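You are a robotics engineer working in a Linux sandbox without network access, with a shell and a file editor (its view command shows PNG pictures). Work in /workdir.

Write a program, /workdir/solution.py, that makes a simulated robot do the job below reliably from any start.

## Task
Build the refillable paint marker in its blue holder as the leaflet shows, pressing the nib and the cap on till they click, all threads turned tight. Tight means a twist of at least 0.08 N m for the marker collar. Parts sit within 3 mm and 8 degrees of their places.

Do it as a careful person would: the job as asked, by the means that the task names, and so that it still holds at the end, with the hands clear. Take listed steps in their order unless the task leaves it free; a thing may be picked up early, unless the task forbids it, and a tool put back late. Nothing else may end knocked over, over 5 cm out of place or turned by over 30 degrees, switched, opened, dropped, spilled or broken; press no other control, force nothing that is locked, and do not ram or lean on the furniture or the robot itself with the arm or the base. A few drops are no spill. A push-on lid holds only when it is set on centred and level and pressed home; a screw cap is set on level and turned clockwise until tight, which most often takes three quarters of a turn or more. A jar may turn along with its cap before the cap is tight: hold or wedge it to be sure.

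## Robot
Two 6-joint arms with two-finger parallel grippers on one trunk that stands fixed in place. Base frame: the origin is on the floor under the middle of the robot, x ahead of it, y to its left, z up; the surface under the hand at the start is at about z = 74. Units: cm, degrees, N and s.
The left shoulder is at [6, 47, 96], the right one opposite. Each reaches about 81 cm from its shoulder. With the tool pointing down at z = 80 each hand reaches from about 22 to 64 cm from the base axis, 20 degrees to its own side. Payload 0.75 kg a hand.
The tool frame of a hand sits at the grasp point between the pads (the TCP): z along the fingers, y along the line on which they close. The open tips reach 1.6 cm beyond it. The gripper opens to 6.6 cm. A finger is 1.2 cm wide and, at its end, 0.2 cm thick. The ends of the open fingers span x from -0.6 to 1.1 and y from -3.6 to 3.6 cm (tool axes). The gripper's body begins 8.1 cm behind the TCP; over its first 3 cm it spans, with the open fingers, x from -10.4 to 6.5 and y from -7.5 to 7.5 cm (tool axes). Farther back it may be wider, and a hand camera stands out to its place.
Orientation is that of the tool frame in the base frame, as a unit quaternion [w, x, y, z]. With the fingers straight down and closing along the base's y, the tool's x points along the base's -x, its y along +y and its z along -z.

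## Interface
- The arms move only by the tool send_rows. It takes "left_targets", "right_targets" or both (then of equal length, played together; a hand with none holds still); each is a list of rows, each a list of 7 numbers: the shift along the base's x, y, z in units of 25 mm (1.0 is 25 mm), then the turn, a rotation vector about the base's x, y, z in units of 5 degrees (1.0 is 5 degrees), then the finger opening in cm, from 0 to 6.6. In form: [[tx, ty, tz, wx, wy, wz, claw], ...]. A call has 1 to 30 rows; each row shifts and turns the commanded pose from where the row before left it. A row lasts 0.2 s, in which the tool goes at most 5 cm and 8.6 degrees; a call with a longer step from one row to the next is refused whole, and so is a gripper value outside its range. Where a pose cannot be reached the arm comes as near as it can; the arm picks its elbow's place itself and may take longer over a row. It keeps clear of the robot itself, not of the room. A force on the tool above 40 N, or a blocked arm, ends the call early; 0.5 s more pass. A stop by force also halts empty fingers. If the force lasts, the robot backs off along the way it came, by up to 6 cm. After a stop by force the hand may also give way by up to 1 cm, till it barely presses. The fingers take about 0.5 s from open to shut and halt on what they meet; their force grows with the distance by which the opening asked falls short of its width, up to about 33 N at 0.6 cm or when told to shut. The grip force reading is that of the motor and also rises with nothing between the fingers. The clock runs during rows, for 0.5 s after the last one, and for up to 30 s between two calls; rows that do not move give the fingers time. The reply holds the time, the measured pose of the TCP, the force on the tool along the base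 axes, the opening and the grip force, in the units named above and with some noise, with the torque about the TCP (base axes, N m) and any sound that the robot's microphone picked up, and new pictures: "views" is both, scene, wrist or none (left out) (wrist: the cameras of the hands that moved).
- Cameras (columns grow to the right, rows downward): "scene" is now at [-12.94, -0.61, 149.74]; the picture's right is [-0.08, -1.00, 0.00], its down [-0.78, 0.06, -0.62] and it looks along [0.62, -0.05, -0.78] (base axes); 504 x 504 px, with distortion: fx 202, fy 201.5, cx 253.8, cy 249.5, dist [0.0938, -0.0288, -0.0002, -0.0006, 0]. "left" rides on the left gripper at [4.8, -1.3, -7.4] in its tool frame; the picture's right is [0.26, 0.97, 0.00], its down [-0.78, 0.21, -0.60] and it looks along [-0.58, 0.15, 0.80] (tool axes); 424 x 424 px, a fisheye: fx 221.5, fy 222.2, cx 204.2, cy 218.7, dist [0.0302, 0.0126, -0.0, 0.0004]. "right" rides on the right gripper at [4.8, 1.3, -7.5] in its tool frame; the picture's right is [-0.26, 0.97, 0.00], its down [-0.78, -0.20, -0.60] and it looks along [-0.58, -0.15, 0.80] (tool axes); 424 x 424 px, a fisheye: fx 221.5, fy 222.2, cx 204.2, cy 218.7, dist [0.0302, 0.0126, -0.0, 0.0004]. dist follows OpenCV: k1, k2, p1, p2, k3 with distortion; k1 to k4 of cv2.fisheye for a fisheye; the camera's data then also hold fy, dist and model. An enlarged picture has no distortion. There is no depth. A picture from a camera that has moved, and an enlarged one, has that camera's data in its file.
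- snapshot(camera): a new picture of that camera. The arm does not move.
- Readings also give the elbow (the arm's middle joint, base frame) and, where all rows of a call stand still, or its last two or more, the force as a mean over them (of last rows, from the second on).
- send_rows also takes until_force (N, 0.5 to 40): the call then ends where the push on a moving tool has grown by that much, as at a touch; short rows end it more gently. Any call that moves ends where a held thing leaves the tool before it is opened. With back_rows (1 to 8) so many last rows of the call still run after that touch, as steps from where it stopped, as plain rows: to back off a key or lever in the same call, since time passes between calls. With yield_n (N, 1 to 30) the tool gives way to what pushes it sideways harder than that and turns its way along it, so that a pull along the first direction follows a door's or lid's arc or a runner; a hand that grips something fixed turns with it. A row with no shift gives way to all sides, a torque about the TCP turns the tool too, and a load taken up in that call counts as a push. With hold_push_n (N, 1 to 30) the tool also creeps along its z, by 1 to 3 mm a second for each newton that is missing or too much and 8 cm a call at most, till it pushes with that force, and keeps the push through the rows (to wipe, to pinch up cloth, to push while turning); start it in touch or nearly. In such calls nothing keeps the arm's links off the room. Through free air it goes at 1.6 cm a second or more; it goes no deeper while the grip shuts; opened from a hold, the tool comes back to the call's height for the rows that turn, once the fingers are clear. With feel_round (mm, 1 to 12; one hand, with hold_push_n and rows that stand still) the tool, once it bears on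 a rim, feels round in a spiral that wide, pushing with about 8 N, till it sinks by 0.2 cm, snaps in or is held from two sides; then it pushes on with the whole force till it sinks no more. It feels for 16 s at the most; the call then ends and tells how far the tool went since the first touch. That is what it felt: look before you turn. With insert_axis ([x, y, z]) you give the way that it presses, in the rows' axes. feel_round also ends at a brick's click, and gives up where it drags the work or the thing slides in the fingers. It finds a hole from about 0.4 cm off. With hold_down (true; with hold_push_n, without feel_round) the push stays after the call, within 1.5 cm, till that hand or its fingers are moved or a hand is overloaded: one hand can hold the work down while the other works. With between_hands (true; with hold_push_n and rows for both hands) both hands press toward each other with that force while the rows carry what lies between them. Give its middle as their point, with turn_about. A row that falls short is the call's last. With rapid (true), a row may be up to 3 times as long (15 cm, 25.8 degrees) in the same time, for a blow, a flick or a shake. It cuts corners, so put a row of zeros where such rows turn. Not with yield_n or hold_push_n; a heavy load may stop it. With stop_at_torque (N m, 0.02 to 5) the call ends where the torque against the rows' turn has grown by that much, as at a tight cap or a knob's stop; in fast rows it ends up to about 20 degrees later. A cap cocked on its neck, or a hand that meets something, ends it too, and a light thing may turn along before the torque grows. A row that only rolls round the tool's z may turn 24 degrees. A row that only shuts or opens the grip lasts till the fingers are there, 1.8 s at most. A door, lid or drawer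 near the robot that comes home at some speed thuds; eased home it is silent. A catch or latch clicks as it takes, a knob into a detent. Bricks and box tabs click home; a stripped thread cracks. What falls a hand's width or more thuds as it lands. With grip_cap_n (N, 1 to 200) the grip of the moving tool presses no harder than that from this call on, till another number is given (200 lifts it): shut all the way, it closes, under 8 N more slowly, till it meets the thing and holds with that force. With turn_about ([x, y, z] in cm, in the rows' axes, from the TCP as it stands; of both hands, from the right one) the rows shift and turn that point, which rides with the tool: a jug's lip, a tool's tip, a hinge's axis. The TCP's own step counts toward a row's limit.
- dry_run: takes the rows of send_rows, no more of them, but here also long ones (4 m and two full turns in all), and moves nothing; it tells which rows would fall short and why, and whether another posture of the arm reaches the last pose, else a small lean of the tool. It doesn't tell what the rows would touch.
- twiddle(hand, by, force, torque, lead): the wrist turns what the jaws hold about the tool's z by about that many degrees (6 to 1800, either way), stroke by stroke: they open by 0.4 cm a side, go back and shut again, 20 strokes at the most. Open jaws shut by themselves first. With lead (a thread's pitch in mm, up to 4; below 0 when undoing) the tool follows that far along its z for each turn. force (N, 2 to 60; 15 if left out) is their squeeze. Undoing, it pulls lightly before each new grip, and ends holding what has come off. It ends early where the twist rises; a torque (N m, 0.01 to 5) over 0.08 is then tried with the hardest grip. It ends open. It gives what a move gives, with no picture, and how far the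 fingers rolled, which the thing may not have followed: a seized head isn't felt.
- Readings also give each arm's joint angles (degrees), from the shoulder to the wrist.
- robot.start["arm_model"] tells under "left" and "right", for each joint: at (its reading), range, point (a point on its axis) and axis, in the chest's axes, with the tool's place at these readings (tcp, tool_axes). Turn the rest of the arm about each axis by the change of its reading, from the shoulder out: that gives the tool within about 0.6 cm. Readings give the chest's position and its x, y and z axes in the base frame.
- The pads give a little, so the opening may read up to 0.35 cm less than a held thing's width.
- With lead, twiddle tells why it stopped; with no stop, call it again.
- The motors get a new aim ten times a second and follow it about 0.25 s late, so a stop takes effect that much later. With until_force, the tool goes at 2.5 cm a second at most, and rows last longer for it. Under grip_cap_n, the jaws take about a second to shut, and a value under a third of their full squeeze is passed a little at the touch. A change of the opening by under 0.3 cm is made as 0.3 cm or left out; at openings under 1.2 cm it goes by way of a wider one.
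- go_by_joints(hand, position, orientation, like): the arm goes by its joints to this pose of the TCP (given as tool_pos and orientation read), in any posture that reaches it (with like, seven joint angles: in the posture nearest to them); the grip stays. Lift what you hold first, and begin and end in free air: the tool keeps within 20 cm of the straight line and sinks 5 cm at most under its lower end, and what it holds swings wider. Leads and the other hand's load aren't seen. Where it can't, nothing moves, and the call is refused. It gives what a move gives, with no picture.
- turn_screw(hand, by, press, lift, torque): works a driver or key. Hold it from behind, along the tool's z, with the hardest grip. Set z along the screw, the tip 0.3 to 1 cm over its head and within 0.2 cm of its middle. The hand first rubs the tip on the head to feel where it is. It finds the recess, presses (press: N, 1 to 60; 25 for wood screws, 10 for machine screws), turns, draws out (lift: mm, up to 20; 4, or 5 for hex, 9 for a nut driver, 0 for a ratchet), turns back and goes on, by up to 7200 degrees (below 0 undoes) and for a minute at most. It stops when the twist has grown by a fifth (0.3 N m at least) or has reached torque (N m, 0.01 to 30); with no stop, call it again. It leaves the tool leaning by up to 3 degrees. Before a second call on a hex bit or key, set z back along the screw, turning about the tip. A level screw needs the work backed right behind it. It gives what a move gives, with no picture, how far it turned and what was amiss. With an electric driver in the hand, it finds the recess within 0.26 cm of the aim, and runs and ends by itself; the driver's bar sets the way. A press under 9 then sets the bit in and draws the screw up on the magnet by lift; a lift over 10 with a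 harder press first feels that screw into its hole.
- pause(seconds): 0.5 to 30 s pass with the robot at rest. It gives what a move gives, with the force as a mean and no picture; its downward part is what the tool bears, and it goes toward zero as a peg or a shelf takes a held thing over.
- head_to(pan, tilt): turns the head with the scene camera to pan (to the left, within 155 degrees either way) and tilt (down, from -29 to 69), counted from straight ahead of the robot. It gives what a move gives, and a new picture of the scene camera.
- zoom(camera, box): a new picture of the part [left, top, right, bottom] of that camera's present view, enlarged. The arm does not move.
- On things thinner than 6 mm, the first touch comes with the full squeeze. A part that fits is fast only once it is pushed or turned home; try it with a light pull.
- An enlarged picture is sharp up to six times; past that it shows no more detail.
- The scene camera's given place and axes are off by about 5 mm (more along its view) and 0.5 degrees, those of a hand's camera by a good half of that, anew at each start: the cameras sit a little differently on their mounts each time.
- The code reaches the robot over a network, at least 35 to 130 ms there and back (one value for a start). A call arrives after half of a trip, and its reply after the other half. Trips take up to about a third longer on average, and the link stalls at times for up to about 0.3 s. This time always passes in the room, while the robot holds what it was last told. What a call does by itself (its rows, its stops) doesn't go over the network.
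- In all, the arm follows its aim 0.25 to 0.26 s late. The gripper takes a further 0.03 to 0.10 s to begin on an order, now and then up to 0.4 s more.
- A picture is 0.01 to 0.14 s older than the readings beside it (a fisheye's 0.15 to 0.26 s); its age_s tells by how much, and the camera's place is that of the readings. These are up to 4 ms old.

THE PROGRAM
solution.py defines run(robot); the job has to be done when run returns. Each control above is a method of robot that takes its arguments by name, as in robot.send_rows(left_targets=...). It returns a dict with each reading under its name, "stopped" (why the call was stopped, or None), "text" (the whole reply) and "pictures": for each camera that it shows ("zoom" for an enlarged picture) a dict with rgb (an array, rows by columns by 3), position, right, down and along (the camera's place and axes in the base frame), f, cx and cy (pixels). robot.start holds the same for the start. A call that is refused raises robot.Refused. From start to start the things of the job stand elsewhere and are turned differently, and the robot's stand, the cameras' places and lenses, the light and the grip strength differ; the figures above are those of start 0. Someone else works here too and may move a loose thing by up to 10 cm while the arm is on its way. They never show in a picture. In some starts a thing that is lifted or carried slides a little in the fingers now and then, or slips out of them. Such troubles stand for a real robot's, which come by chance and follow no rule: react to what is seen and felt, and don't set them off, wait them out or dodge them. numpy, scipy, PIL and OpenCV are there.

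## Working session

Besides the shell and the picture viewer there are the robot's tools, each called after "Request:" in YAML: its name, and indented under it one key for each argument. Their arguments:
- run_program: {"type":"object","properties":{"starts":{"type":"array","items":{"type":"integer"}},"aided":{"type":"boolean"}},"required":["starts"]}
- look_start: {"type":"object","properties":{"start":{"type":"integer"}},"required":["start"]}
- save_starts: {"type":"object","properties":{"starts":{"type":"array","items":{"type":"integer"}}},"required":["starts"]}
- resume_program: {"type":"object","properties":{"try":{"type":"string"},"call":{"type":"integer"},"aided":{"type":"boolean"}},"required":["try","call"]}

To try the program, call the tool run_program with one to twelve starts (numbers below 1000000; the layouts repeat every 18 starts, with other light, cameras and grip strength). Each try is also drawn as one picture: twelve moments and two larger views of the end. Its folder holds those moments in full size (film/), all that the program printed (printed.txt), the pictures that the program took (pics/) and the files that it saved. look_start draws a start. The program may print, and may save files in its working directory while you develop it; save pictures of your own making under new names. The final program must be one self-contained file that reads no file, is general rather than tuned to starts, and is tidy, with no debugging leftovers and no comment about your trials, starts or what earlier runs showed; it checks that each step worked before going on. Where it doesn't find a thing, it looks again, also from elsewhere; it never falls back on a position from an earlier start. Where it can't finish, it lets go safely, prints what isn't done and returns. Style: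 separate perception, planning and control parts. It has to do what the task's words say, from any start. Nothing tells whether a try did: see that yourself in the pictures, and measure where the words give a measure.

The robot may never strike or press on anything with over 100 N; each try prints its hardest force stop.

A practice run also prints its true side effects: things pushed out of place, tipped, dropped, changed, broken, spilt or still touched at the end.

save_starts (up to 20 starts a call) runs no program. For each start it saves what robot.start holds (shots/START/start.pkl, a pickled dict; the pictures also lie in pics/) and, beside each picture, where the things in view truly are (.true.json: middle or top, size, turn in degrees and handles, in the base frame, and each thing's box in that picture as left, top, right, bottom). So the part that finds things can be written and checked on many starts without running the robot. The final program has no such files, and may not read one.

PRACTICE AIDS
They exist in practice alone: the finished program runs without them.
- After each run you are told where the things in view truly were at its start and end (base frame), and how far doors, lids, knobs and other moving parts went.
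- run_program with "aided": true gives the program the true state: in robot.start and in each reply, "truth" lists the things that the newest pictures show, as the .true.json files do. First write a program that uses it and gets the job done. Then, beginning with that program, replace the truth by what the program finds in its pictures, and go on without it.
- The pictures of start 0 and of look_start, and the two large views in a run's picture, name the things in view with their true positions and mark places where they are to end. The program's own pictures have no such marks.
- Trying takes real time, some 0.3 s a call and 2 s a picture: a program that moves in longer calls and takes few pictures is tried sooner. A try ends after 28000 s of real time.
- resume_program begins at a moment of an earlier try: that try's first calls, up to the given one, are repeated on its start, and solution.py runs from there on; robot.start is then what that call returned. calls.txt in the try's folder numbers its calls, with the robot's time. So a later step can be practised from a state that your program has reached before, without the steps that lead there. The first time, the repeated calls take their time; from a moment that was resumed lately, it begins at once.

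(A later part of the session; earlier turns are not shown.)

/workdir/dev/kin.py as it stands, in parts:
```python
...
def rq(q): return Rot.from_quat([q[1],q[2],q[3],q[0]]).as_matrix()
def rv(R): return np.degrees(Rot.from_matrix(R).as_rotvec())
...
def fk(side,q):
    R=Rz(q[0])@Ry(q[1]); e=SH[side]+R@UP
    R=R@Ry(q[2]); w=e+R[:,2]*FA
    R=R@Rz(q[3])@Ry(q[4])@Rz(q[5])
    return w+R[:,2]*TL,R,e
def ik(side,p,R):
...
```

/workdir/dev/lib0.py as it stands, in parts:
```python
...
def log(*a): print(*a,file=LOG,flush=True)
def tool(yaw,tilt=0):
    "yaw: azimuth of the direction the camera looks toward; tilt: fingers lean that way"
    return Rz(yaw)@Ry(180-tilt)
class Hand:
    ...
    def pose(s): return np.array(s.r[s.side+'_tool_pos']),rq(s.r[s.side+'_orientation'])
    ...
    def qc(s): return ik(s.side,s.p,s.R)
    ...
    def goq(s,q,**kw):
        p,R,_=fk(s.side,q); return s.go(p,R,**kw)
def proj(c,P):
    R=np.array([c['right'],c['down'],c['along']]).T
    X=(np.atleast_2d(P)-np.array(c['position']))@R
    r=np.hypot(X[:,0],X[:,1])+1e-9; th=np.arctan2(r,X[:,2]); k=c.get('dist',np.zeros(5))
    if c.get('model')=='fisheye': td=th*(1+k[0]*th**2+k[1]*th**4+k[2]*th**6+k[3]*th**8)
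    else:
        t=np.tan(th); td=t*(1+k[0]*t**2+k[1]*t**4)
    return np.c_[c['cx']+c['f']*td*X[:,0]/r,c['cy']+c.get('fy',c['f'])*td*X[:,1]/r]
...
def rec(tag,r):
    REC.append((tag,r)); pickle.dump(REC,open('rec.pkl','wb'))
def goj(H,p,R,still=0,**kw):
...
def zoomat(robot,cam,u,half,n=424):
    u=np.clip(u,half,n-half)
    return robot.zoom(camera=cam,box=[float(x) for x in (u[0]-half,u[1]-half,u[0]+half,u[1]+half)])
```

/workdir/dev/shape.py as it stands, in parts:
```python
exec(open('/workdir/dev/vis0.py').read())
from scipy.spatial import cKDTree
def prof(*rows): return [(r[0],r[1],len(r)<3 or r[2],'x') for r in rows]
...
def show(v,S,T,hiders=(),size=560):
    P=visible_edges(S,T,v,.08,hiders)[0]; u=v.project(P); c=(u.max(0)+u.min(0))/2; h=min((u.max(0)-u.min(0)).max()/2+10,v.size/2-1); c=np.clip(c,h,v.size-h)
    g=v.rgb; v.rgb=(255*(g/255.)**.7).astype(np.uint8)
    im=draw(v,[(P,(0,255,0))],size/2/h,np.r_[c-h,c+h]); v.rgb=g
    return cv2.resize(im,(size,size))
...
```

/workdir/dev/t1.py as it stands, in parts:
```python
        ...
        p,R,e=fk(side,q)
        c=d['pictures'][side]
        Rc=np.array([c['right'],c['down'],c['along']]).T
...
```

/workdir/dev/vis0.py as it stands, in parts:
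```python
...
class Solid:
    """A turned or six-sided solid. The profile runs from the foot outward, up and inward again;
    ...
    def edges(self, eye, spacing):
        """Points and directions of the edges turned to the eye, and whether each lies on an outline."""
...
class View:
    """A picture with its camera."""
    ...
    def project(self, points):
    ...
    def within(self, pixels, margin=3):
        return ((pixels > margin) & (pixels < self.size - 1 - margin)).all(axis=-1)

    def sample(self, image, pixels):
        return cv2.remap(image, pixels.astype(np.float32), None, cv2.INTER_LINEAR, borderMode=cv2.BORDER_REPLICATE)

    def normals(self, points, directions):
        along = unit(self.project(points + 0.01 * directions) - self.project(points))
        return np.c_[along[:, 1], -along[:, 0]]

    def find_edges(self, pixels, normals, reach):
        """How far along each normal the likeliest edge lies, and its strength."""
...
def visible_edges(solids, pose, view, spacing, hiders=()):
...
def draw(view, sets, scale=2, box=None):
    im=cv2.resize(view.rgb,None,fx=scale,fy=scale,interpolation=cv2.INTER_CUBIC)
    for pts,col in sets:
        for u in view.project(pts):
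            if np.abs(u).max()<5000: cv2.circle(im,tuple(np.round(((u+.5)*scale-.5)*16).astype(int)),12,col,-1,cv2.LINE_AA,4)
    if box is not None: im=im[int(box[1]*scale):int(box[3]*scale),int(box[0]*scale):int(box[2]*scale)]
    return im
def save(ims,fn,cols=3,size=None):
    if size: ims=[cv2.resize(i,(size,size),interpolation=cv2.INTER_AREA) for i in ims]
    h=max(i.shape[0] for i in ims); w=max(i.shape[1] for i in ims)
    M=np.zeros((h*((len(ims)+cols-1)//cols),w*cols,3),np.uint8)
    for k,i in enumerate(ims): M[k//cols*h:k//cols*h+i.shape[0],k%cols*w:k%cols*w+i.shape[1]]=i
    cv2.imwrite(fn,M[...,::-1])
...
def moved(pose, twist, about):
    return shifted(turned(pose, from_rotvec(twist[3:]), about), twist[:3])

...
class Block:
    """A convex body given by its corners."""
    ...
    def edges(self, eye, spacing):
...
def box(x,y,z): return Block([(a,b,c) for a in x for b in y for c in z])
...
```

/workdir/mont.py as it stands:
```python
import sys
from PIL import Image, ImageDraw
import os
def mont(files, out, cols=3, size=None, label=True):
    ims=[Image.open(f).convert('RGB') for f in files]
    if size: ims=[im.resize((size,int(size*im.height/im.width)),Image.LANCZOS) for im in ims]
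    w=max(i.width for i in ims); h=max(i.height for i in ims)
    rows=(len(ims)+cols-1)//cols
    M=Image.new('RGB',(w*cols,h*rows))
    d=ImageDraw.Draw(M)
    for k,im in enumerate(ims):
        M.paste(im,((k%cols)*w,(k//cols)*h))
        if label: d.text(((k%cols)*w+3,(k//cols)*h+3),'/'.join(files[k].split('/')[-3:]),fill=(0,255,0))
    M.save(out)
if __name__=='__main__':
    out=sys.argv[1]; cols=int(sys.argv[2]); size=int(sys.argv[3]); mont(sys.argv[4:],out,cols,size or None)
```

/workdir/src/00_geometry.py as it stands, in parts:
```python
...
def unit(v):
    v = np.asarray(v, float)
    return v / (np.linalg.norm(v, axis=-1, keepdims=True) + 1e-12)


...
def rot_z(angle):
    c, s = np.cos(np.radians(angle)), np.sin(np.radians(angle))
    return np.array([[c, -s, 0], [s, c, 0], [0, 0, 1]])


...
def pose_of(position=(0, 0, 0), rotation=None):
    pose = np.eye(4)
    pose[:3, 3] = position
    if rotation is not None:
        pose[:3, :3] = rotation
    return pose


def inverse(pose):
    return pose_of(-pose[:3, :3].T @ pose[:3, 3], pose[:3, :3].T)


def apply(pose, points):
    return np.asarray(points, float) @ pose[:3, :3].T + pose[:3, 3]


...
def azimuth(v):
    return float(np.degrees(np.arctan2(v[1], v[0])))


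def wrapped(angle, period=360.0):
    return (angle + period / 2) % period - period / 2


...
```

View /workdir/tmp/m.png

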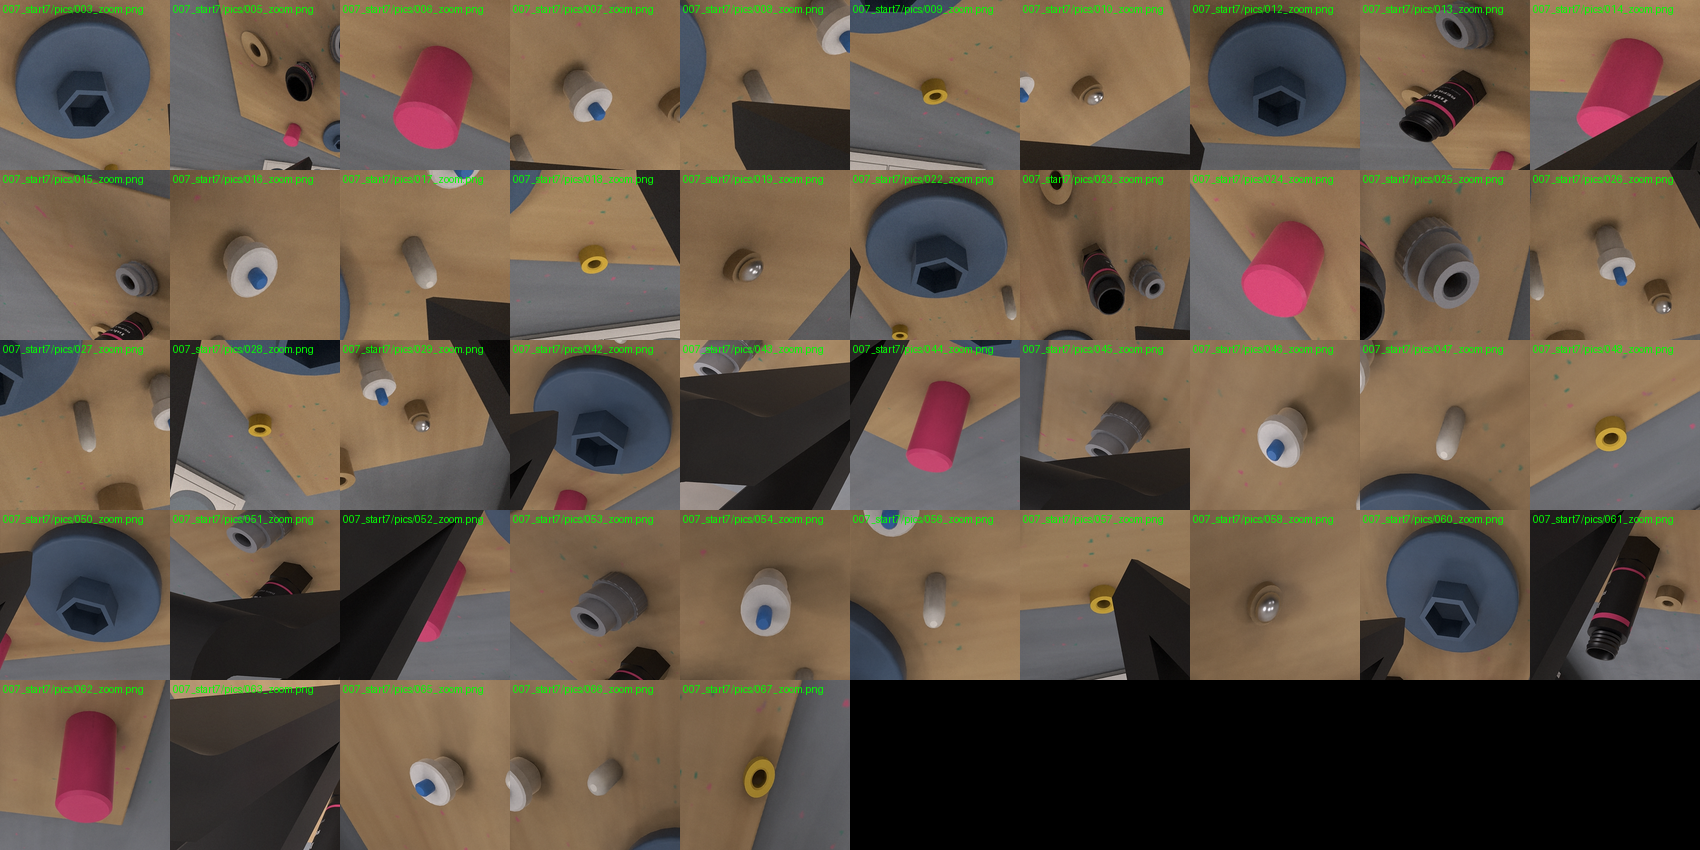

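```bash
cd /workdir && cat > dev/t3.py <<'EOF'
import sys; sys.path.insert(0,'/workdir/dev')
from kin import *
import shape as S, pickle
from scipy.optimize import least_squares
REC=pickle.load(open(sys.argv[1],'rb'))
for side in ('right','left'):
    D=[]
    for tag,r in REC:
        if tag==(side,'full'):
            p,R=np.array(r[side+'_tool_pos']),rq(r[side+'_orientation']); v=S.View(r['pictures'][side])
            D.append((ik(side,p,R),S.inverse(S.pose_of(p,R))@v.pose,r['fixed']))
    def res(x,prior=True):
        out=[]
        for q,M,F in D:
            g=np.sin(np.radians([q[1],q[1]+q[2]]))
            dq=x[:6].copy(); dq[1]+=x[12]*(g[0]+.6*g[1]); dq[2]+=x[13]*g[1]
            p,R,_=fk(side,q+dq); C=S.pose_of(p,R)@S.moved(M,x[6:12],M[:3,3])
            out.append(np.r_[(C[:3,3]-F[:3,3])*10,rv(C[:3,:3]@F[:3,:3].T)*4])
        return np.r_[np.ravel(out),x/sig] if prior else np.array(out)
    for sig in (np.r_[[3]*6,[.3]*3,[.3]*3,1e-4,1e-4],np.r_[[3]*6,[.3]*3,[.3]*3,2,2]):
        o=least_squares(res,np.zeros(14)); e=res(o.x,False)
        print(side,len(D),'dq',o.x[:6].round(2),'mount',o.x[6:12].round(2),o.x[12:].round(2),'rms mm',e[:,:3].std(0).round(2),'deg',(e[:,3:].std(0)/4).round(2))
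EOF
python3 dev/t3.py runs/007_start7/rec.pkl
cat > dev/bundle.py <<'EOF'
import sys; sys.path.insert(0,'/workdir/dev')
from shape import *
import pickle
SHAPES={
'nib':(dict(r=.478,rb=.39,hb=.1,h1=2.65,r2=.375,h2=3.07,rt=.15,H=3.3),lambda p:[Solid(prof((0,0),(p['rb'],0),(p['r'],p['hb'],0),(p['r'],p['h1'],0),(p['r2'],p['h2'],0),(p['rt'],p['H'],0),(0,p['H'])))]),
'ring':(dict(r=.75,h=.9,ri=.365,rc=.445,hc=.08),lambda p:[Solid(prof((p['ri'],0),(p['r'],0),(p['r'],p['h']),(p['rc'],p['h']),(p['ri'],p['h']-p['hc'])))]),
'valve':(dict(rb=.5,hb=.6,r=.79,h1=2.2,rf=1.,h2=2.9,rs=.29,h3=3.88,rt=.17,H=4.),lambda p:[Solid(prof((0,0),(p['rb'],0),(p['r'],p['hb'],0),(p['r'],p['h1'],0),(p['rf'],p['h1']),(p['rf'],p['h2']),(p['rs'],p['h2']),(p['rs'],p['h3'],0),(p['rt'],p['H'],0),(0,p['H'])))]),
'collar':(dict(r0=1.42,h1=1.58,r1=1.24,h2=3.19,r2=.96,rc=.6,ri=.5,hc=.1,H=4.5),lambda p:[Solid(prof((1.1,0),(p['r0'],0),(p['r0'],p['h1']),(p['r1'],p['h1'],0),(p['r1'],p['h2']),(p['r2'],p['h2']),(p['r2'],p['H']),(p['rc'],p['H']),(p['ri'],p['H']-p['hc']),(p['ri'],3.,0),(1.1,2.8,0)))]),
'cap':(dict(r=1.5,h=5.45,rt=1.35,H=5.6),lambda p:[Solid(prof((1.3,0),(p['r'],0),(p['r'],p['h'],0),(p['rt'],p['H']),(0,p['H']),(0,5.3),(1.3,5.3,0)))]),
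'barrel':(dict(a=1.4,hh=2.3,r=1.35,p1=2.97,p2=3.25,p3=7.2,p4=7.65,h1=8.3,h2=8.5,rn=1.,rt=.95,ri=.88,H=9.9),lambda p:[Solid(prof((0,0),(p['a'],0),(p['a'],p['hh']),(0,p['hh'])),True),Solid(prof((0,1),(p['r'],1),(p['r'],p['p1']),(p['r'],p['p2']),(p['r'],p['p3']),(p['r'],p['p4']),(p['r'],p['h1'],0),(p['rn'],p['h2'],0),(p['rn'],9.6,0),(p['rt'],p['H'],0),(p['ri'],p['H']),(p['ri'],2,0),(0,2)))]),
'holder':(dict(r=5.2,h0=1.32,h=1.55,rt=4.93,ao=1.81,ai=1.44,H=3.8),lambda p:[Solid(prof((0,0),(p['r'],0),(p['r'],p['h0'],0),(p['rt'],p['h'],0),(0,p['h']))),Solid(prof((0,1),(p['ao'],1,0),(p['ao'],p['h']+.01),(p['ao'],p['H']),(p['ai'],p['H']),(p['ai'],1.2,0),(0,1.2)),True)]),
'ball':(dict(rp=.8,hp=1.2,zc=1.62,r=.6),lambda p:[Solid(prof((0,0),(p['rp'],0),(p['rp'],p['hp']),(0,p['hp']))),Solid(prof(*[(p['r']*np.sin(a)*(1e-6<a<3.14),p['zc']-p['r']*np.cos(a),0) for a in np.linspace(0,np.pi,17)]))]),
}
REC=pickle.load(open('runs/007_start7/rec.pkl','rb'))
TR={x['name'].split()[-1]:x for x in REC[0][1]['truth']}
G=[]
for tag,r in REC[1:]:
    if tag[1]=='full': G.append(dict(pose=r['fixed'],views=[('board',View(r['pictures'][tag[0]]))]))
    else: G[-1]['views'].append((tag[1],View(r['pictures']['zoom'])))
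G=[g for g in G if len(g['views'])>1]
par={n:dict(SHAPES[n][0]) for n in SHAPES}; pos={n:pose_of([*TR[n]['centre'][:2],75.2],rot_z(TR[n]['yaw']+90)) for n in SHAPES}
BOARD=[box((-18,8),(-22.5,22.5),(-1.2,0))]; pos['board']=pose_of([39.5,7.5,75.2])
idx={}
for n in SHAPES:
    for k in list(par[n])+['_x','_y','_a']: idx[n,k]=len(idx)
NP=len(idx); N=NP+6*len(G)
for reach in (7,6,5,4,3,2,2,1.5,1.5,1.5):
    J=[];D=[];W=[];who=[]
    for gi,g in enumerate(G):
        for n,v in g['views']:
            v.pose=g['pose']; S=BOARD if n=='board' else SHAPES[n][1](par[n]); T=pos[n]
            hid=[(s,pos[m]) for m in SHAPES if m!=n for s in SHAPES[m][1](par[m])]
            P,Tn,ol=visible_edges(S,T,v,.3 if n=='board' else .1 if n in('holder','barrel') else .05,hid); u=v.project(P); k=v.within(u)
            if n=='board': k&=ol&(np.linalg.norm(u-v.centre,axis=1)<215)
            P,Tn,u=P[k],Tn[k],u[k]
            if len(u)<10: continue
            nn=v.normals(P,Tn); o,s=v.find_edges(u,nn,reach); L=apply(inverse(T),P)
            if n!='barrel':
                dark=np.minimum(*[v.sample(v.rgb,(u+nn*sg)[None])[0].max(1) for sg in(-4,4)])<45; s=s*~dark
            j=np.zeros((len(u),N)); dd_=lambda Q:((v.project(Q)-u)*nn).sum(1)/1e-3
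            for a,e in enumerate(np.eye(6)): j[:,NP+6*gi+a]=-dd_(apply(moved(np.eye(4),e*1e-3,v.eye),P))
            if n!='board':
                for key,e in (('_x',0),('_y',1),('_a',5)): j[:,idx[n,key]]=dd_(apply(moved(T,np.eye(6)[e]*1e-3,T[:3,3]),L))
                eye=apply(inverse(T),v.eye)
                for key in par[n]:
                    S2=SHAPES[n][1]({**par[n],key:par[n][key]+.004})
                    P2,T2,_=(np.concatenate(x) for x in zip(*(s_.edges(eye,.02) for s_ in S2)))
                    dd,ii=cKDTree(np.c_[P2,.02*T2]).query(np.c_[L,.02*Tn@T[:3,:3]])
                    u2=v.project(apply(T,P2[ii])); n2=v.normals(apply(T,P2[ii]),T2[ii]@T[:3,:3].T)
                    j[:,idx[n,key]]=np.where(dd<.04,((u2-u)*unit(nn+n2)).sum(1)/.004,0)
            J.append(j.astype(np.float32));D.append(o);W.append(s/(s+3));who+= [n]*len(o)
    J,D,W=map(np.concatenate,(J,D,W)); dx=np.zeros(N); who=np.array(who)
    damp=np.diag(np.r_[[1 if k[1]=='_a' else 500 for k in idx],np.tile([3,3,3,.1,.1,.1],len(G))])
    for it in range(5):
        r=D-J@dx; w=W/(1+(r/(reach*.5))**2)**2; dx=np.linalg.solve(J.T@(J*w[:,None])+damp,J.T@(w*D))
    for n in SHAPES:
        for k in par[n]: par[n][k]+=dx[idx[n,k]]
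        pos[n]=moved(pos[n],np.array([dx[idx[n,'_x']],dx[idx[n,'_y']],0,0,0,dx[idx[n,'_a']]]),pos[n][:3,3])
    for gi,g in enumerate(G): g['pose']=moved(g['pose'],dx[NP+6*gi:][:6],g['pose'][:3,3])
for n in SHAPES: print(n,{k:round(float(x),3) for k,x in par[n].items()},(pos[n][:2,3]-TR[n]['centre'][:2]).round(2),round(wrapped(azimuth(pos[n][:3,0])-TR[n]['yaw']-90),1),'inl',np.mean(np.abs(r[(who==n)&(W>.3)])<.7).round(2))
ims=[]
for gi,n in [(1,'barrel'),(5,'barrel'),(2,'barrel'),(0,'holder'),(2,'collar'),(1,'valve'),(2,'cap'),(4,'ball')]:
    v=dict(G[gi]['views'])[n]; v.pose=G[gi]['pose']; ims.append(show(v,SHAPES[n][1](par[n]),pos[n],size=450))
save(ims,'tmp/m.png',4)
EOF
time python3 dev/bundle.py
```

```text
right 9 dq [ 0.07 -0.15  0.01 -0.21  0.24 -0.93] mount [-0.06  0.15  0.19 -0.16 -0.25 -0.02] [-0.  0.] rms mm [0.34 0.31 0.45] deg [0.05 0.06 0.1 ]
right 9 dq [ 0.07  0.05 -0.55 -0.21  0.23 -0.93] mount [-0.06  0.15  0.18 -0.17 -0.25 -0.02] [-0.15  0.58] rms mm [0.33 0.3  0.38] deg [0.05 0.06 0.1 ]
left 12 dq [-0.6  -1.13  0.93  0.36 -1.57 -2.22] mount [ 0.41 -0.04 -0.48 -0.11 -0.21 -0.03] [0. 0.] rms mm [0.55 1.04 0.73] deg [0.11 0.1  0.13]
left 12 dq [-0.6  -1.52  0.85  0.35 -1.51 -2.21] mount [ 0.41 -0.04 -0.42 -0.12 -0.18 -0.03] [0.37 0.08] rms mm [0.58 1.03 0.41] deg [0.14 0.09 0.13]
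nib {'r': 0.485, 'rb': 0.455, 'hb': -0.0, 'h1': 2.602, 'r2': 0.384, 'h2': 3.086, 'rt': 0.076, 'H': 3.184} [0.05 0.04] -0.0 inl 0.92
ring {'r': 0.757, 'h': 0.921, 'ri': 0.364, 'rc': 0.303, 'hc': 0.082} [0.15 0.06] 0.0 inl 0.9
valve {'rb': 0.505, 'hb': 0.62, 'r': 0.798, 'h1': 2.225, 'rf': 1.027, 'h2': 2.933, 'rs': 0.299, 'h3': 3.883, 'rt': 0.206, 'H': 4.018} [0.01 0.03] -0.0 inl 0.9
collar {'r0': 1.455, 'h1': 1.487, 'r1': 1.268, 'h2': 3.215, 'r2': 0.988, 'rc': 0.62, 'ri': 0.517, 'hc': 0.105, 'H': 4.535} [-0.01 -0.13] -0.0 inl 0.8
cap {'r': 1.527, 'h': 5.458, 'rt': 1.359, 'H': 5.663} [ 0.14 -0.14] -0.0 inl 0.95
barrel {'a': 1.415, 'hh': 2.402, 'r': 1.398, 'p1': 3.304, 'p2': 3.305, 'p3': 7.45, 'p4': 7.867, 'h1': 8.558, 'h2': 8.442, 'rn': 1.057, 'rt': 0.899, 'ri': 0.907, 'H': 10.009} [ 0.04 -0.15] 0.3 inl 0.78
holder {'r': 5.23, 'h0': 1.38, 'h': 1.599, 'rt': 5.072, 'ao': 1.837, 'ai': 1.468, 'H': 3.845} [ 0.1  -0.04] -0.1 inl 0.9
ball {'rp': 0.804, 'hp': 1.211, 'zc': 1.514, 'r': 0.645} [-0.02  0.1 ] 0.0 inl 0.77
real	0m21.633s
user	0m23.849s
sys	0m0.578s
```

View /workdir/tmp/m.png

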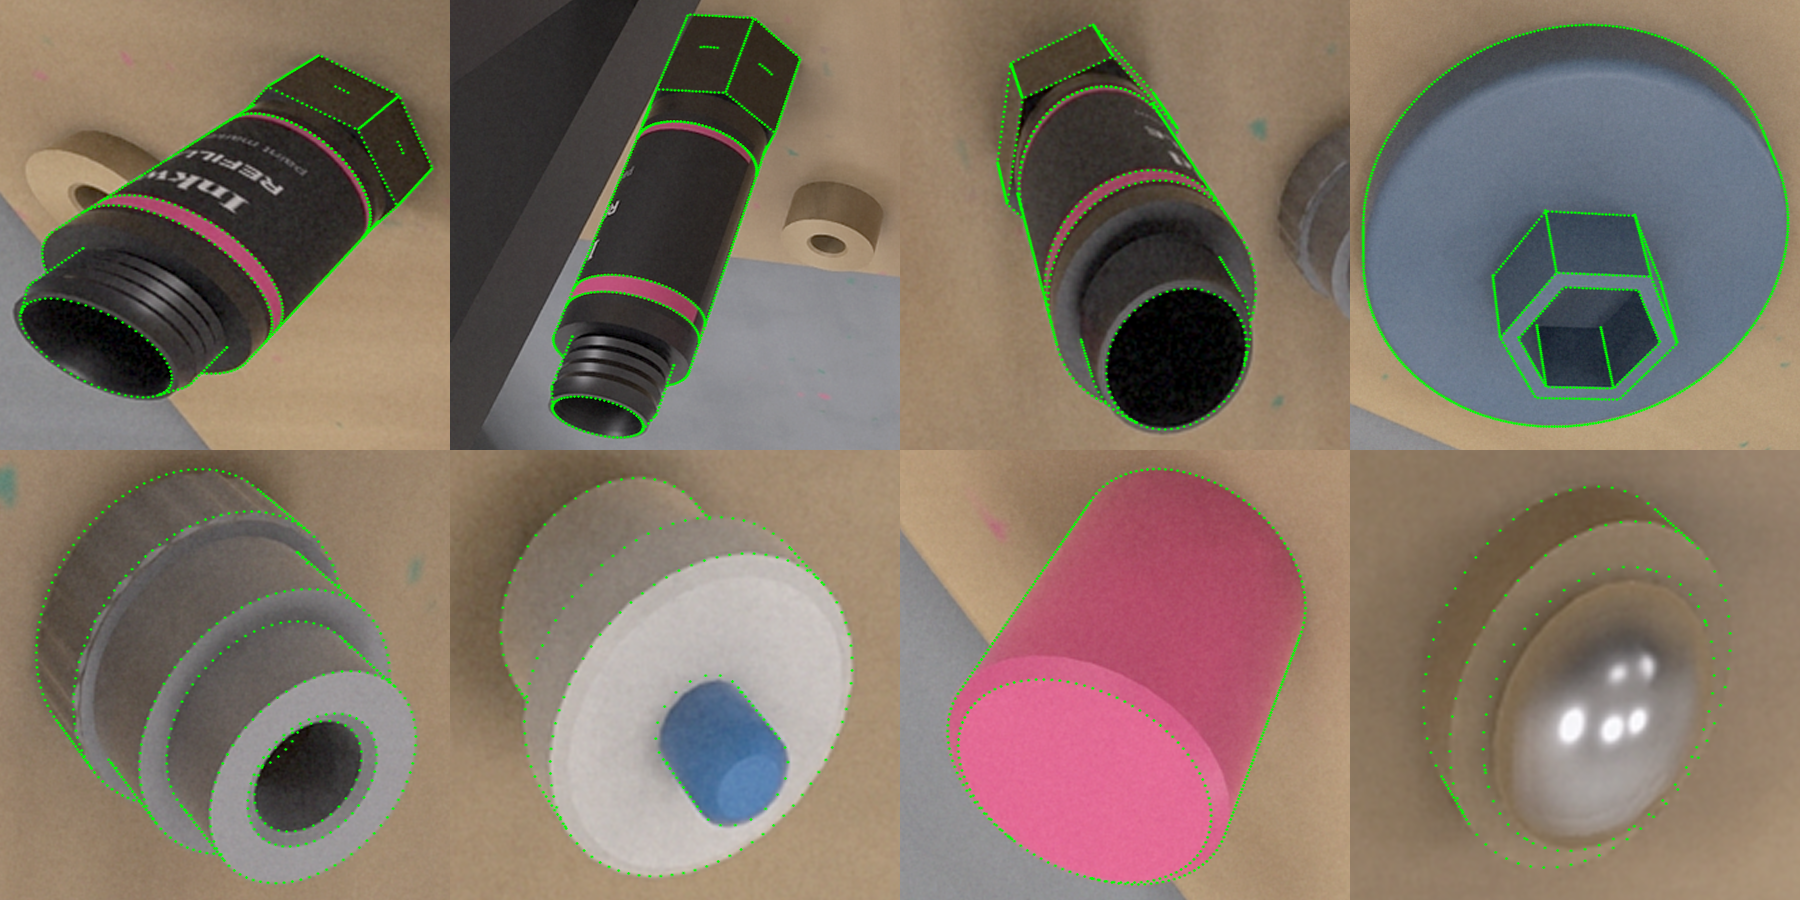

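```bash
cd /workdir && cat > dev/fing.py <<'EOF'
import sys; sys.path.insert(0,'/workdir/dev')
from shape import *
import pickle, kin
from scipy.optimize import least_squares
def finger(p,s,g):
    zb=-3.5
    return Block([(p['x0']+sx*p['a'],s*(g/2+y),p['zt']) for sx in(-1,1) for y in (p['y0'],p['t'])]+[(p['x0']+sx*b,s*(g/2+y),zb) for sx in(-1,1) for b,y in ((p['b'],p['y1']),(p['b2'],p['c']))])
p=dict(x0=0.,a=.6,zt=1.6,y0=0.,t=.2,b=1.9,y1=0.,b2=1.9,c=2.2)
def toolview(r,side,pic):
    T=pose_of(r[side+'_tool_pos'],kin.rq(r[side+'_orientation'])); v=View(pic); v.pose=inverse(T)@v.pose; return v
R=pickle.load(open('runs/004_start0/rec.pkl','rb'))
full=[r for t,r in R if t=='full']; zo=[r for t,r in R if t=='fing']
M=pose_of([4.8,1.3,-7.52],Rotation.from_matrix(np.array([[-0.2565, 0.9666, -0.0005], [-0.7749, -0.2059, -0.5974], [-0.5776, -0.1528, 0.8019]]).T).as_matrix())
items=[(View(full[0]['pictures']['right'],M),6.6),(View(zo[0]['pictures']['zoom'],M),3.),(View(zo[1]['pictures']['zoom'],M),.99)]
ims=[]
for v,g in items:
    v.rgb=(255*(v.rgb/255.)**.5).astype(np.uint8)
    ims.append(draw(v,[(finger(p,s,g).edges(v.eye,.1)[0],(0,255,0)) for s in(-1,1)],1.5))
save(ims,'tmp/m.png',3)
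EOF
python3 dev/fing.py
```

```text
(no output)
```

View /workdir/tmp/m.png

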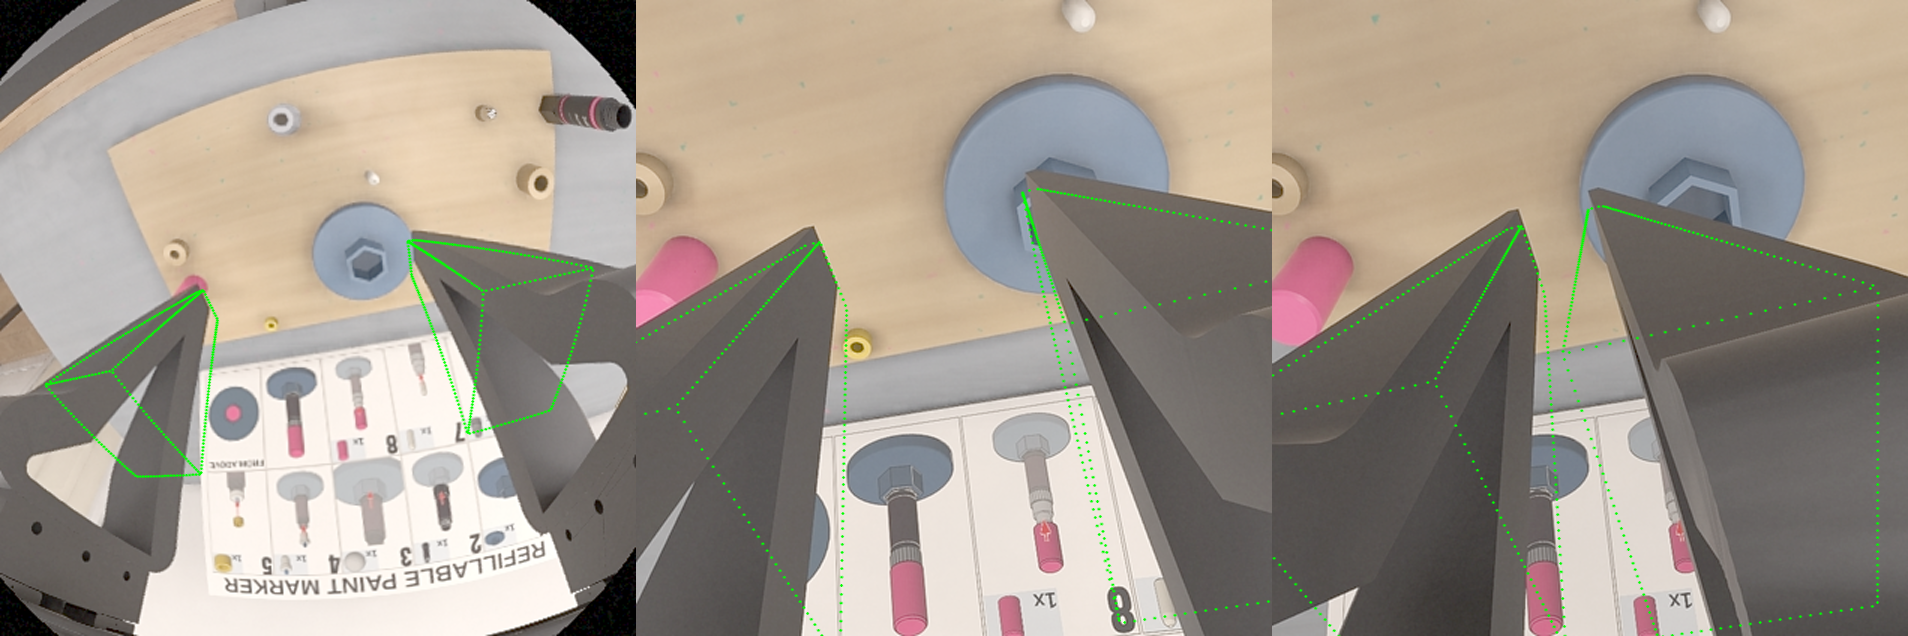

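```bash
cd /workdir && cat > dev/fing2.py <<'EOF'
exec(open('/workdir/dev/fing.py').read().split("ims=[]")[0])
p=dict(x0=0.25,a=.6,zt=1.6,y0=0.,t=.2,b=1.9,y1=0.2,b2=1.9,c=2.2)
def corners(p,s,g): return finger(p,s,g).corners
groups=[dict(M=M,items=items,x=np.zeros(6))]
for st in range(18):
    d=pickle.load(open(f'shots/{st}/start.pkl','rb'))
    for side in('left','right'):
        v=toolview(d,side,d['pictures'][side]); groups.append(dict(M=v.pose.copy(),items=[(v,d[side+'_gripper_width'])],x=np.zeros(6),name=(st,side)))
# corner order: tip(-,in),(-,out),(+,in),(+,out), base the same
LINES=[(0,2,0,1),(2,3,0,1),(3,7,0.02,.75),(0,4,0.02,.95)]
def pts(p,g):
    P=[];T=[]
    for s in(-1,1):
        C=corners(p,s,g)
        for i,j,t0,t1 in LINES:
            n=max(2,int(np.linalg.norm(C[i]-C[j])*0+{0:8,2:2,3:25}[i]+(17 if j==4 else 0))); t=t0+(t1-t0)*(np.arange(n)+.5)/n
            P.append(C[i]+np.outer(t,C[j]-C[i])); T.append(np.tile(unit(C[j]-C[i]),(n,1)))
    return np.concatenate(P),np.concatenate(T)
keys=[k for k in p if k not in()]; sig=np.array([.3,.3,.3,.25,.25,.25])
for reach in (16,14,12,9,7,5,4,3,2,2,2):
    N=len(keys)+6*len(groups); H=np.zeros((N,N)); b=np.zeros(N); inl=[]
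    for gi,G in enumerate(groups):
        for v,g in G['items']:
            v.pose=moved(G['M'],G['x'],G['M'][:3,3]); P,T=pts(p,g); u=v.project(P); n=v.normals(P,T); o,s=v.find_edges(u,n,reach*(2 if v.model is None and reach>3 else 1))
            J=np.zeros((len(u),N)); f=lambda Q:((v.project(Q)-u)*n).sum(1)/1e-3
            for a,k in enumerate(keys): J[:,a]=f(pts({**p,k:p[k]+1e-3},g)[0])
            for a,e in enumerate(np.eye(6)): J[:,len(keys)+6*gi+a]=-f(apply(moved(np.eye(4),e*1e-3,v.eye),P))
            dark=np.minimum(*[v.sample(v.rgb,(u+n*(o+sg)[:,None])[None])[0].max(1) for sg in(-2.5,2.5)])<60
            w=s/(s+10)/(1+(o/reach/.7)**2)**2*v.within(u)*dark; H+=J.T@(J*w[:,None]); b+=J.T@(w*o); inl.append(np.mean(np.abs(o)<.6))
        i=len(keys)+6*gi+np.arange(6); H[i,i]+=1/sig**2; b[i]-=G['x']/sig**2
    H[range(len(keys)),range(len(keys))]+=30
    dx=np.linalg.solve(H,b)
    for a,k in enumerate(keys): p[k]+=dx[a]
    for gi,G in enumerate(groups): G['x']=G['x']+dx[len(keys)+6*gi:][:6]
print({k:round(float(x),3) for k,x in p.items()},np.round(inl,1))
X=np.array([G['x'] for G in groups[1:]]); print('left',X[::2].mean(0),X[::2].std(0),'\nright',X[1::2].mean(0),X[1::2].std(0)); print(groups[0]['x'],groups[2]['x'],'start7',groups[15]['x'],groups[16]['x'])
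for k in (0,1): print(np.mean([G['M'] for G in groups[1+k::2]],0)[:3],np.std([G['M'][:3,3] for G in groups[1+k::2]],0))
ims=[]
for v,g in items+[groups[15]['items'][0]]:
    if g!=6.6 or v is items[0][0]: v.pose=moved(groups[0]['M'],groups[0]['x'],groups[0]['M'][:3,3])
    v.rgb=(255*(v.rgb/255.)**.5).astype(np.uint8)
    ims.append(draw(v,[(finger(p,s,g).edges(v.eye,.1)[0],(0,255,0)) for s in(-1,1)],1.5))
save(ims[1:],'tmp/m.png',3)
EOF
python3 dev/fing2.py
```

```text
{'x0': 0.354, 'a': 0.494, 'zt': 1.56, 'y0': 0.002, 't': 0.188, 'b': 2.305, 'y1': 0.504, 'b2': 1.514, 'c': 2.364} [0.9 0.7 0.8 1.  1.  0.9 1.  0.9 1.  1.  0.9 1.  1.  1.  0.9 1.  1.  1.  1.  0.5 0.9 1.  1.  1.  1.  1.  1.  1.  1.  1.  1.  0.9 1.  1.  1.  0.9 0.1 1.  0.9]
left [ 0.007  0.03  -0.045 -0.061 -0.005 -0.014] [0.192 0.139 0.348 0.084 0.07  0.117] 
right [ 0.002  0.074  0.034 -0.033 -0.007  0.038] [0.247 0.166 0.271 0.085 0.062 0.131]
[-0.152 -0.095  0.193 -0.035  0.236 -0.103] [-0.17  -0.004  0.215 -0.006 -0.047  0.094] start7 [ 0.278  0.045 -0.647  0.007 -0.023 -0.231] [-0.085  0.14   0.213 -0.078 -0.142  0.133]
[[ 0.257 -0.776 -0.577  4.819]
 [ 0.967  0.206  0.153 -1.276]
 [-0.    -0.596  0.803 -7.548]] [0.049 0.06  0.021]
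[[-0.256 -0.776 -0.577  4.811]
 [ 0.967 -0.206 -0.153  1.279]
 [ 0.    -0.597  0.803 -7.498]] [0.032 0.024 0.035]
```

View /workdir/tmp/m.png

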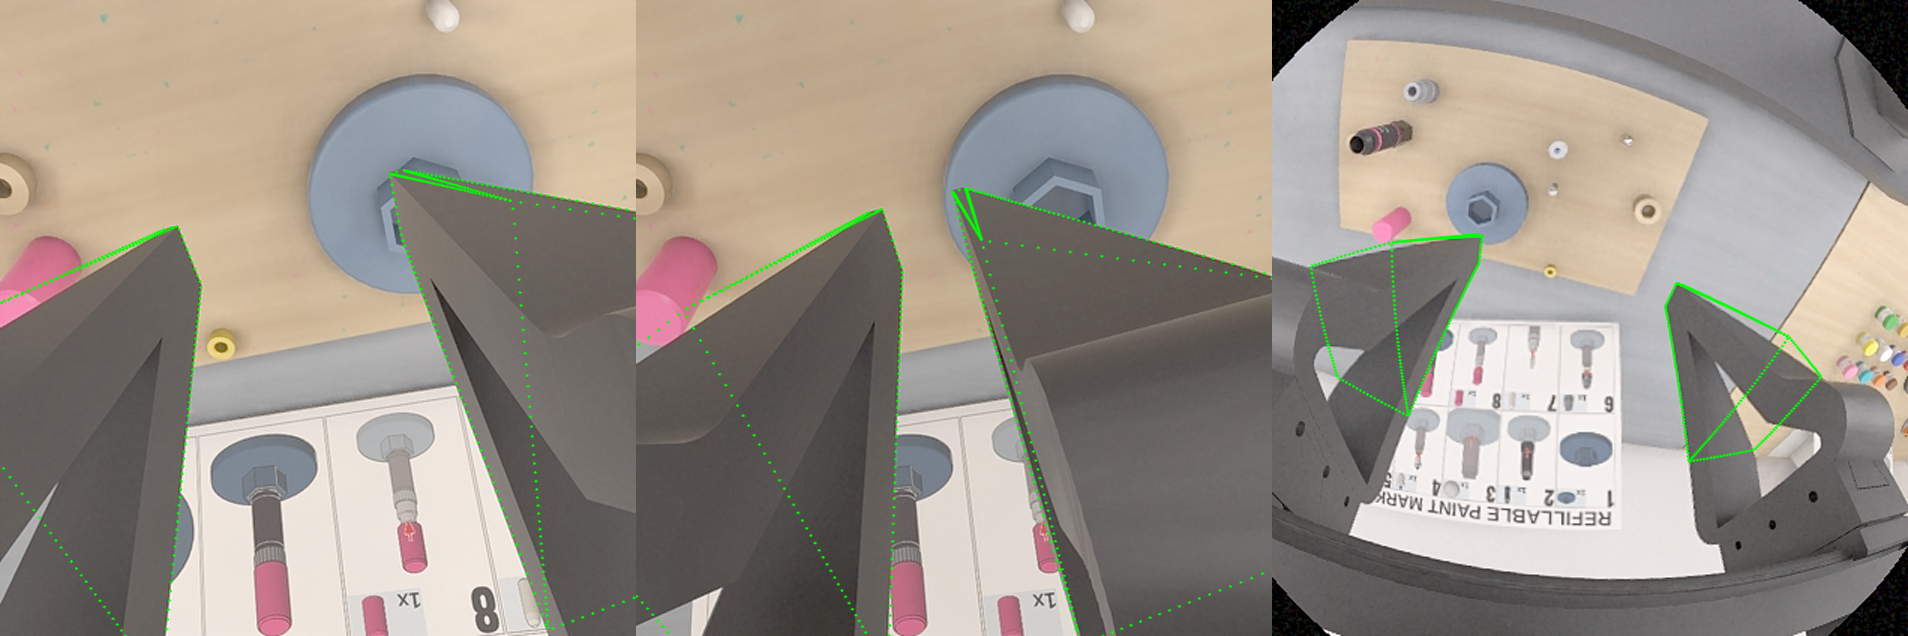

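```bash
cd /workdir
cat > solution.py <<'EOF'
import sys; sys.path.insert(0,'/workdir/dev')
from lib0 import *
def run(robot):
    T={x['name'].split()[-1]:np.array(x['centre']) for x in robot.start['truth']}
    rec('start',robot.start)
    Hs={s:Hand(robot,s) for s in ('left','right')}
    goj(Hs['left'],[27,42,103],tool(-13)); goj(Hs['right'],[27,-42,103],tool(13))
    for s,H in Hs.items():
        q0=H.qc(); lag=[]
        for o in (3,-3):
            H.goq(q0+o*np.array([1,1,-1,1,1,1]),n=4); lag.append(H.q()-H.qc())
        log(s,'width',np.abs(lag[0]-lag[1]),'mid',(lag[0]+lag[1])/2)
    r=robot.snapshot(camera='scene'); rec('scene',r); c=r['pictures']['scene']
    B=T['holder']-[5,0,2]
    for dy in (26,0,-26):
        u=proj(c,B+[5,dy,0])[0]
        rec('tile',zoomat(robot,'scene',u,46*c['f']/220,504))
EOF
```

```text
(no output)
```

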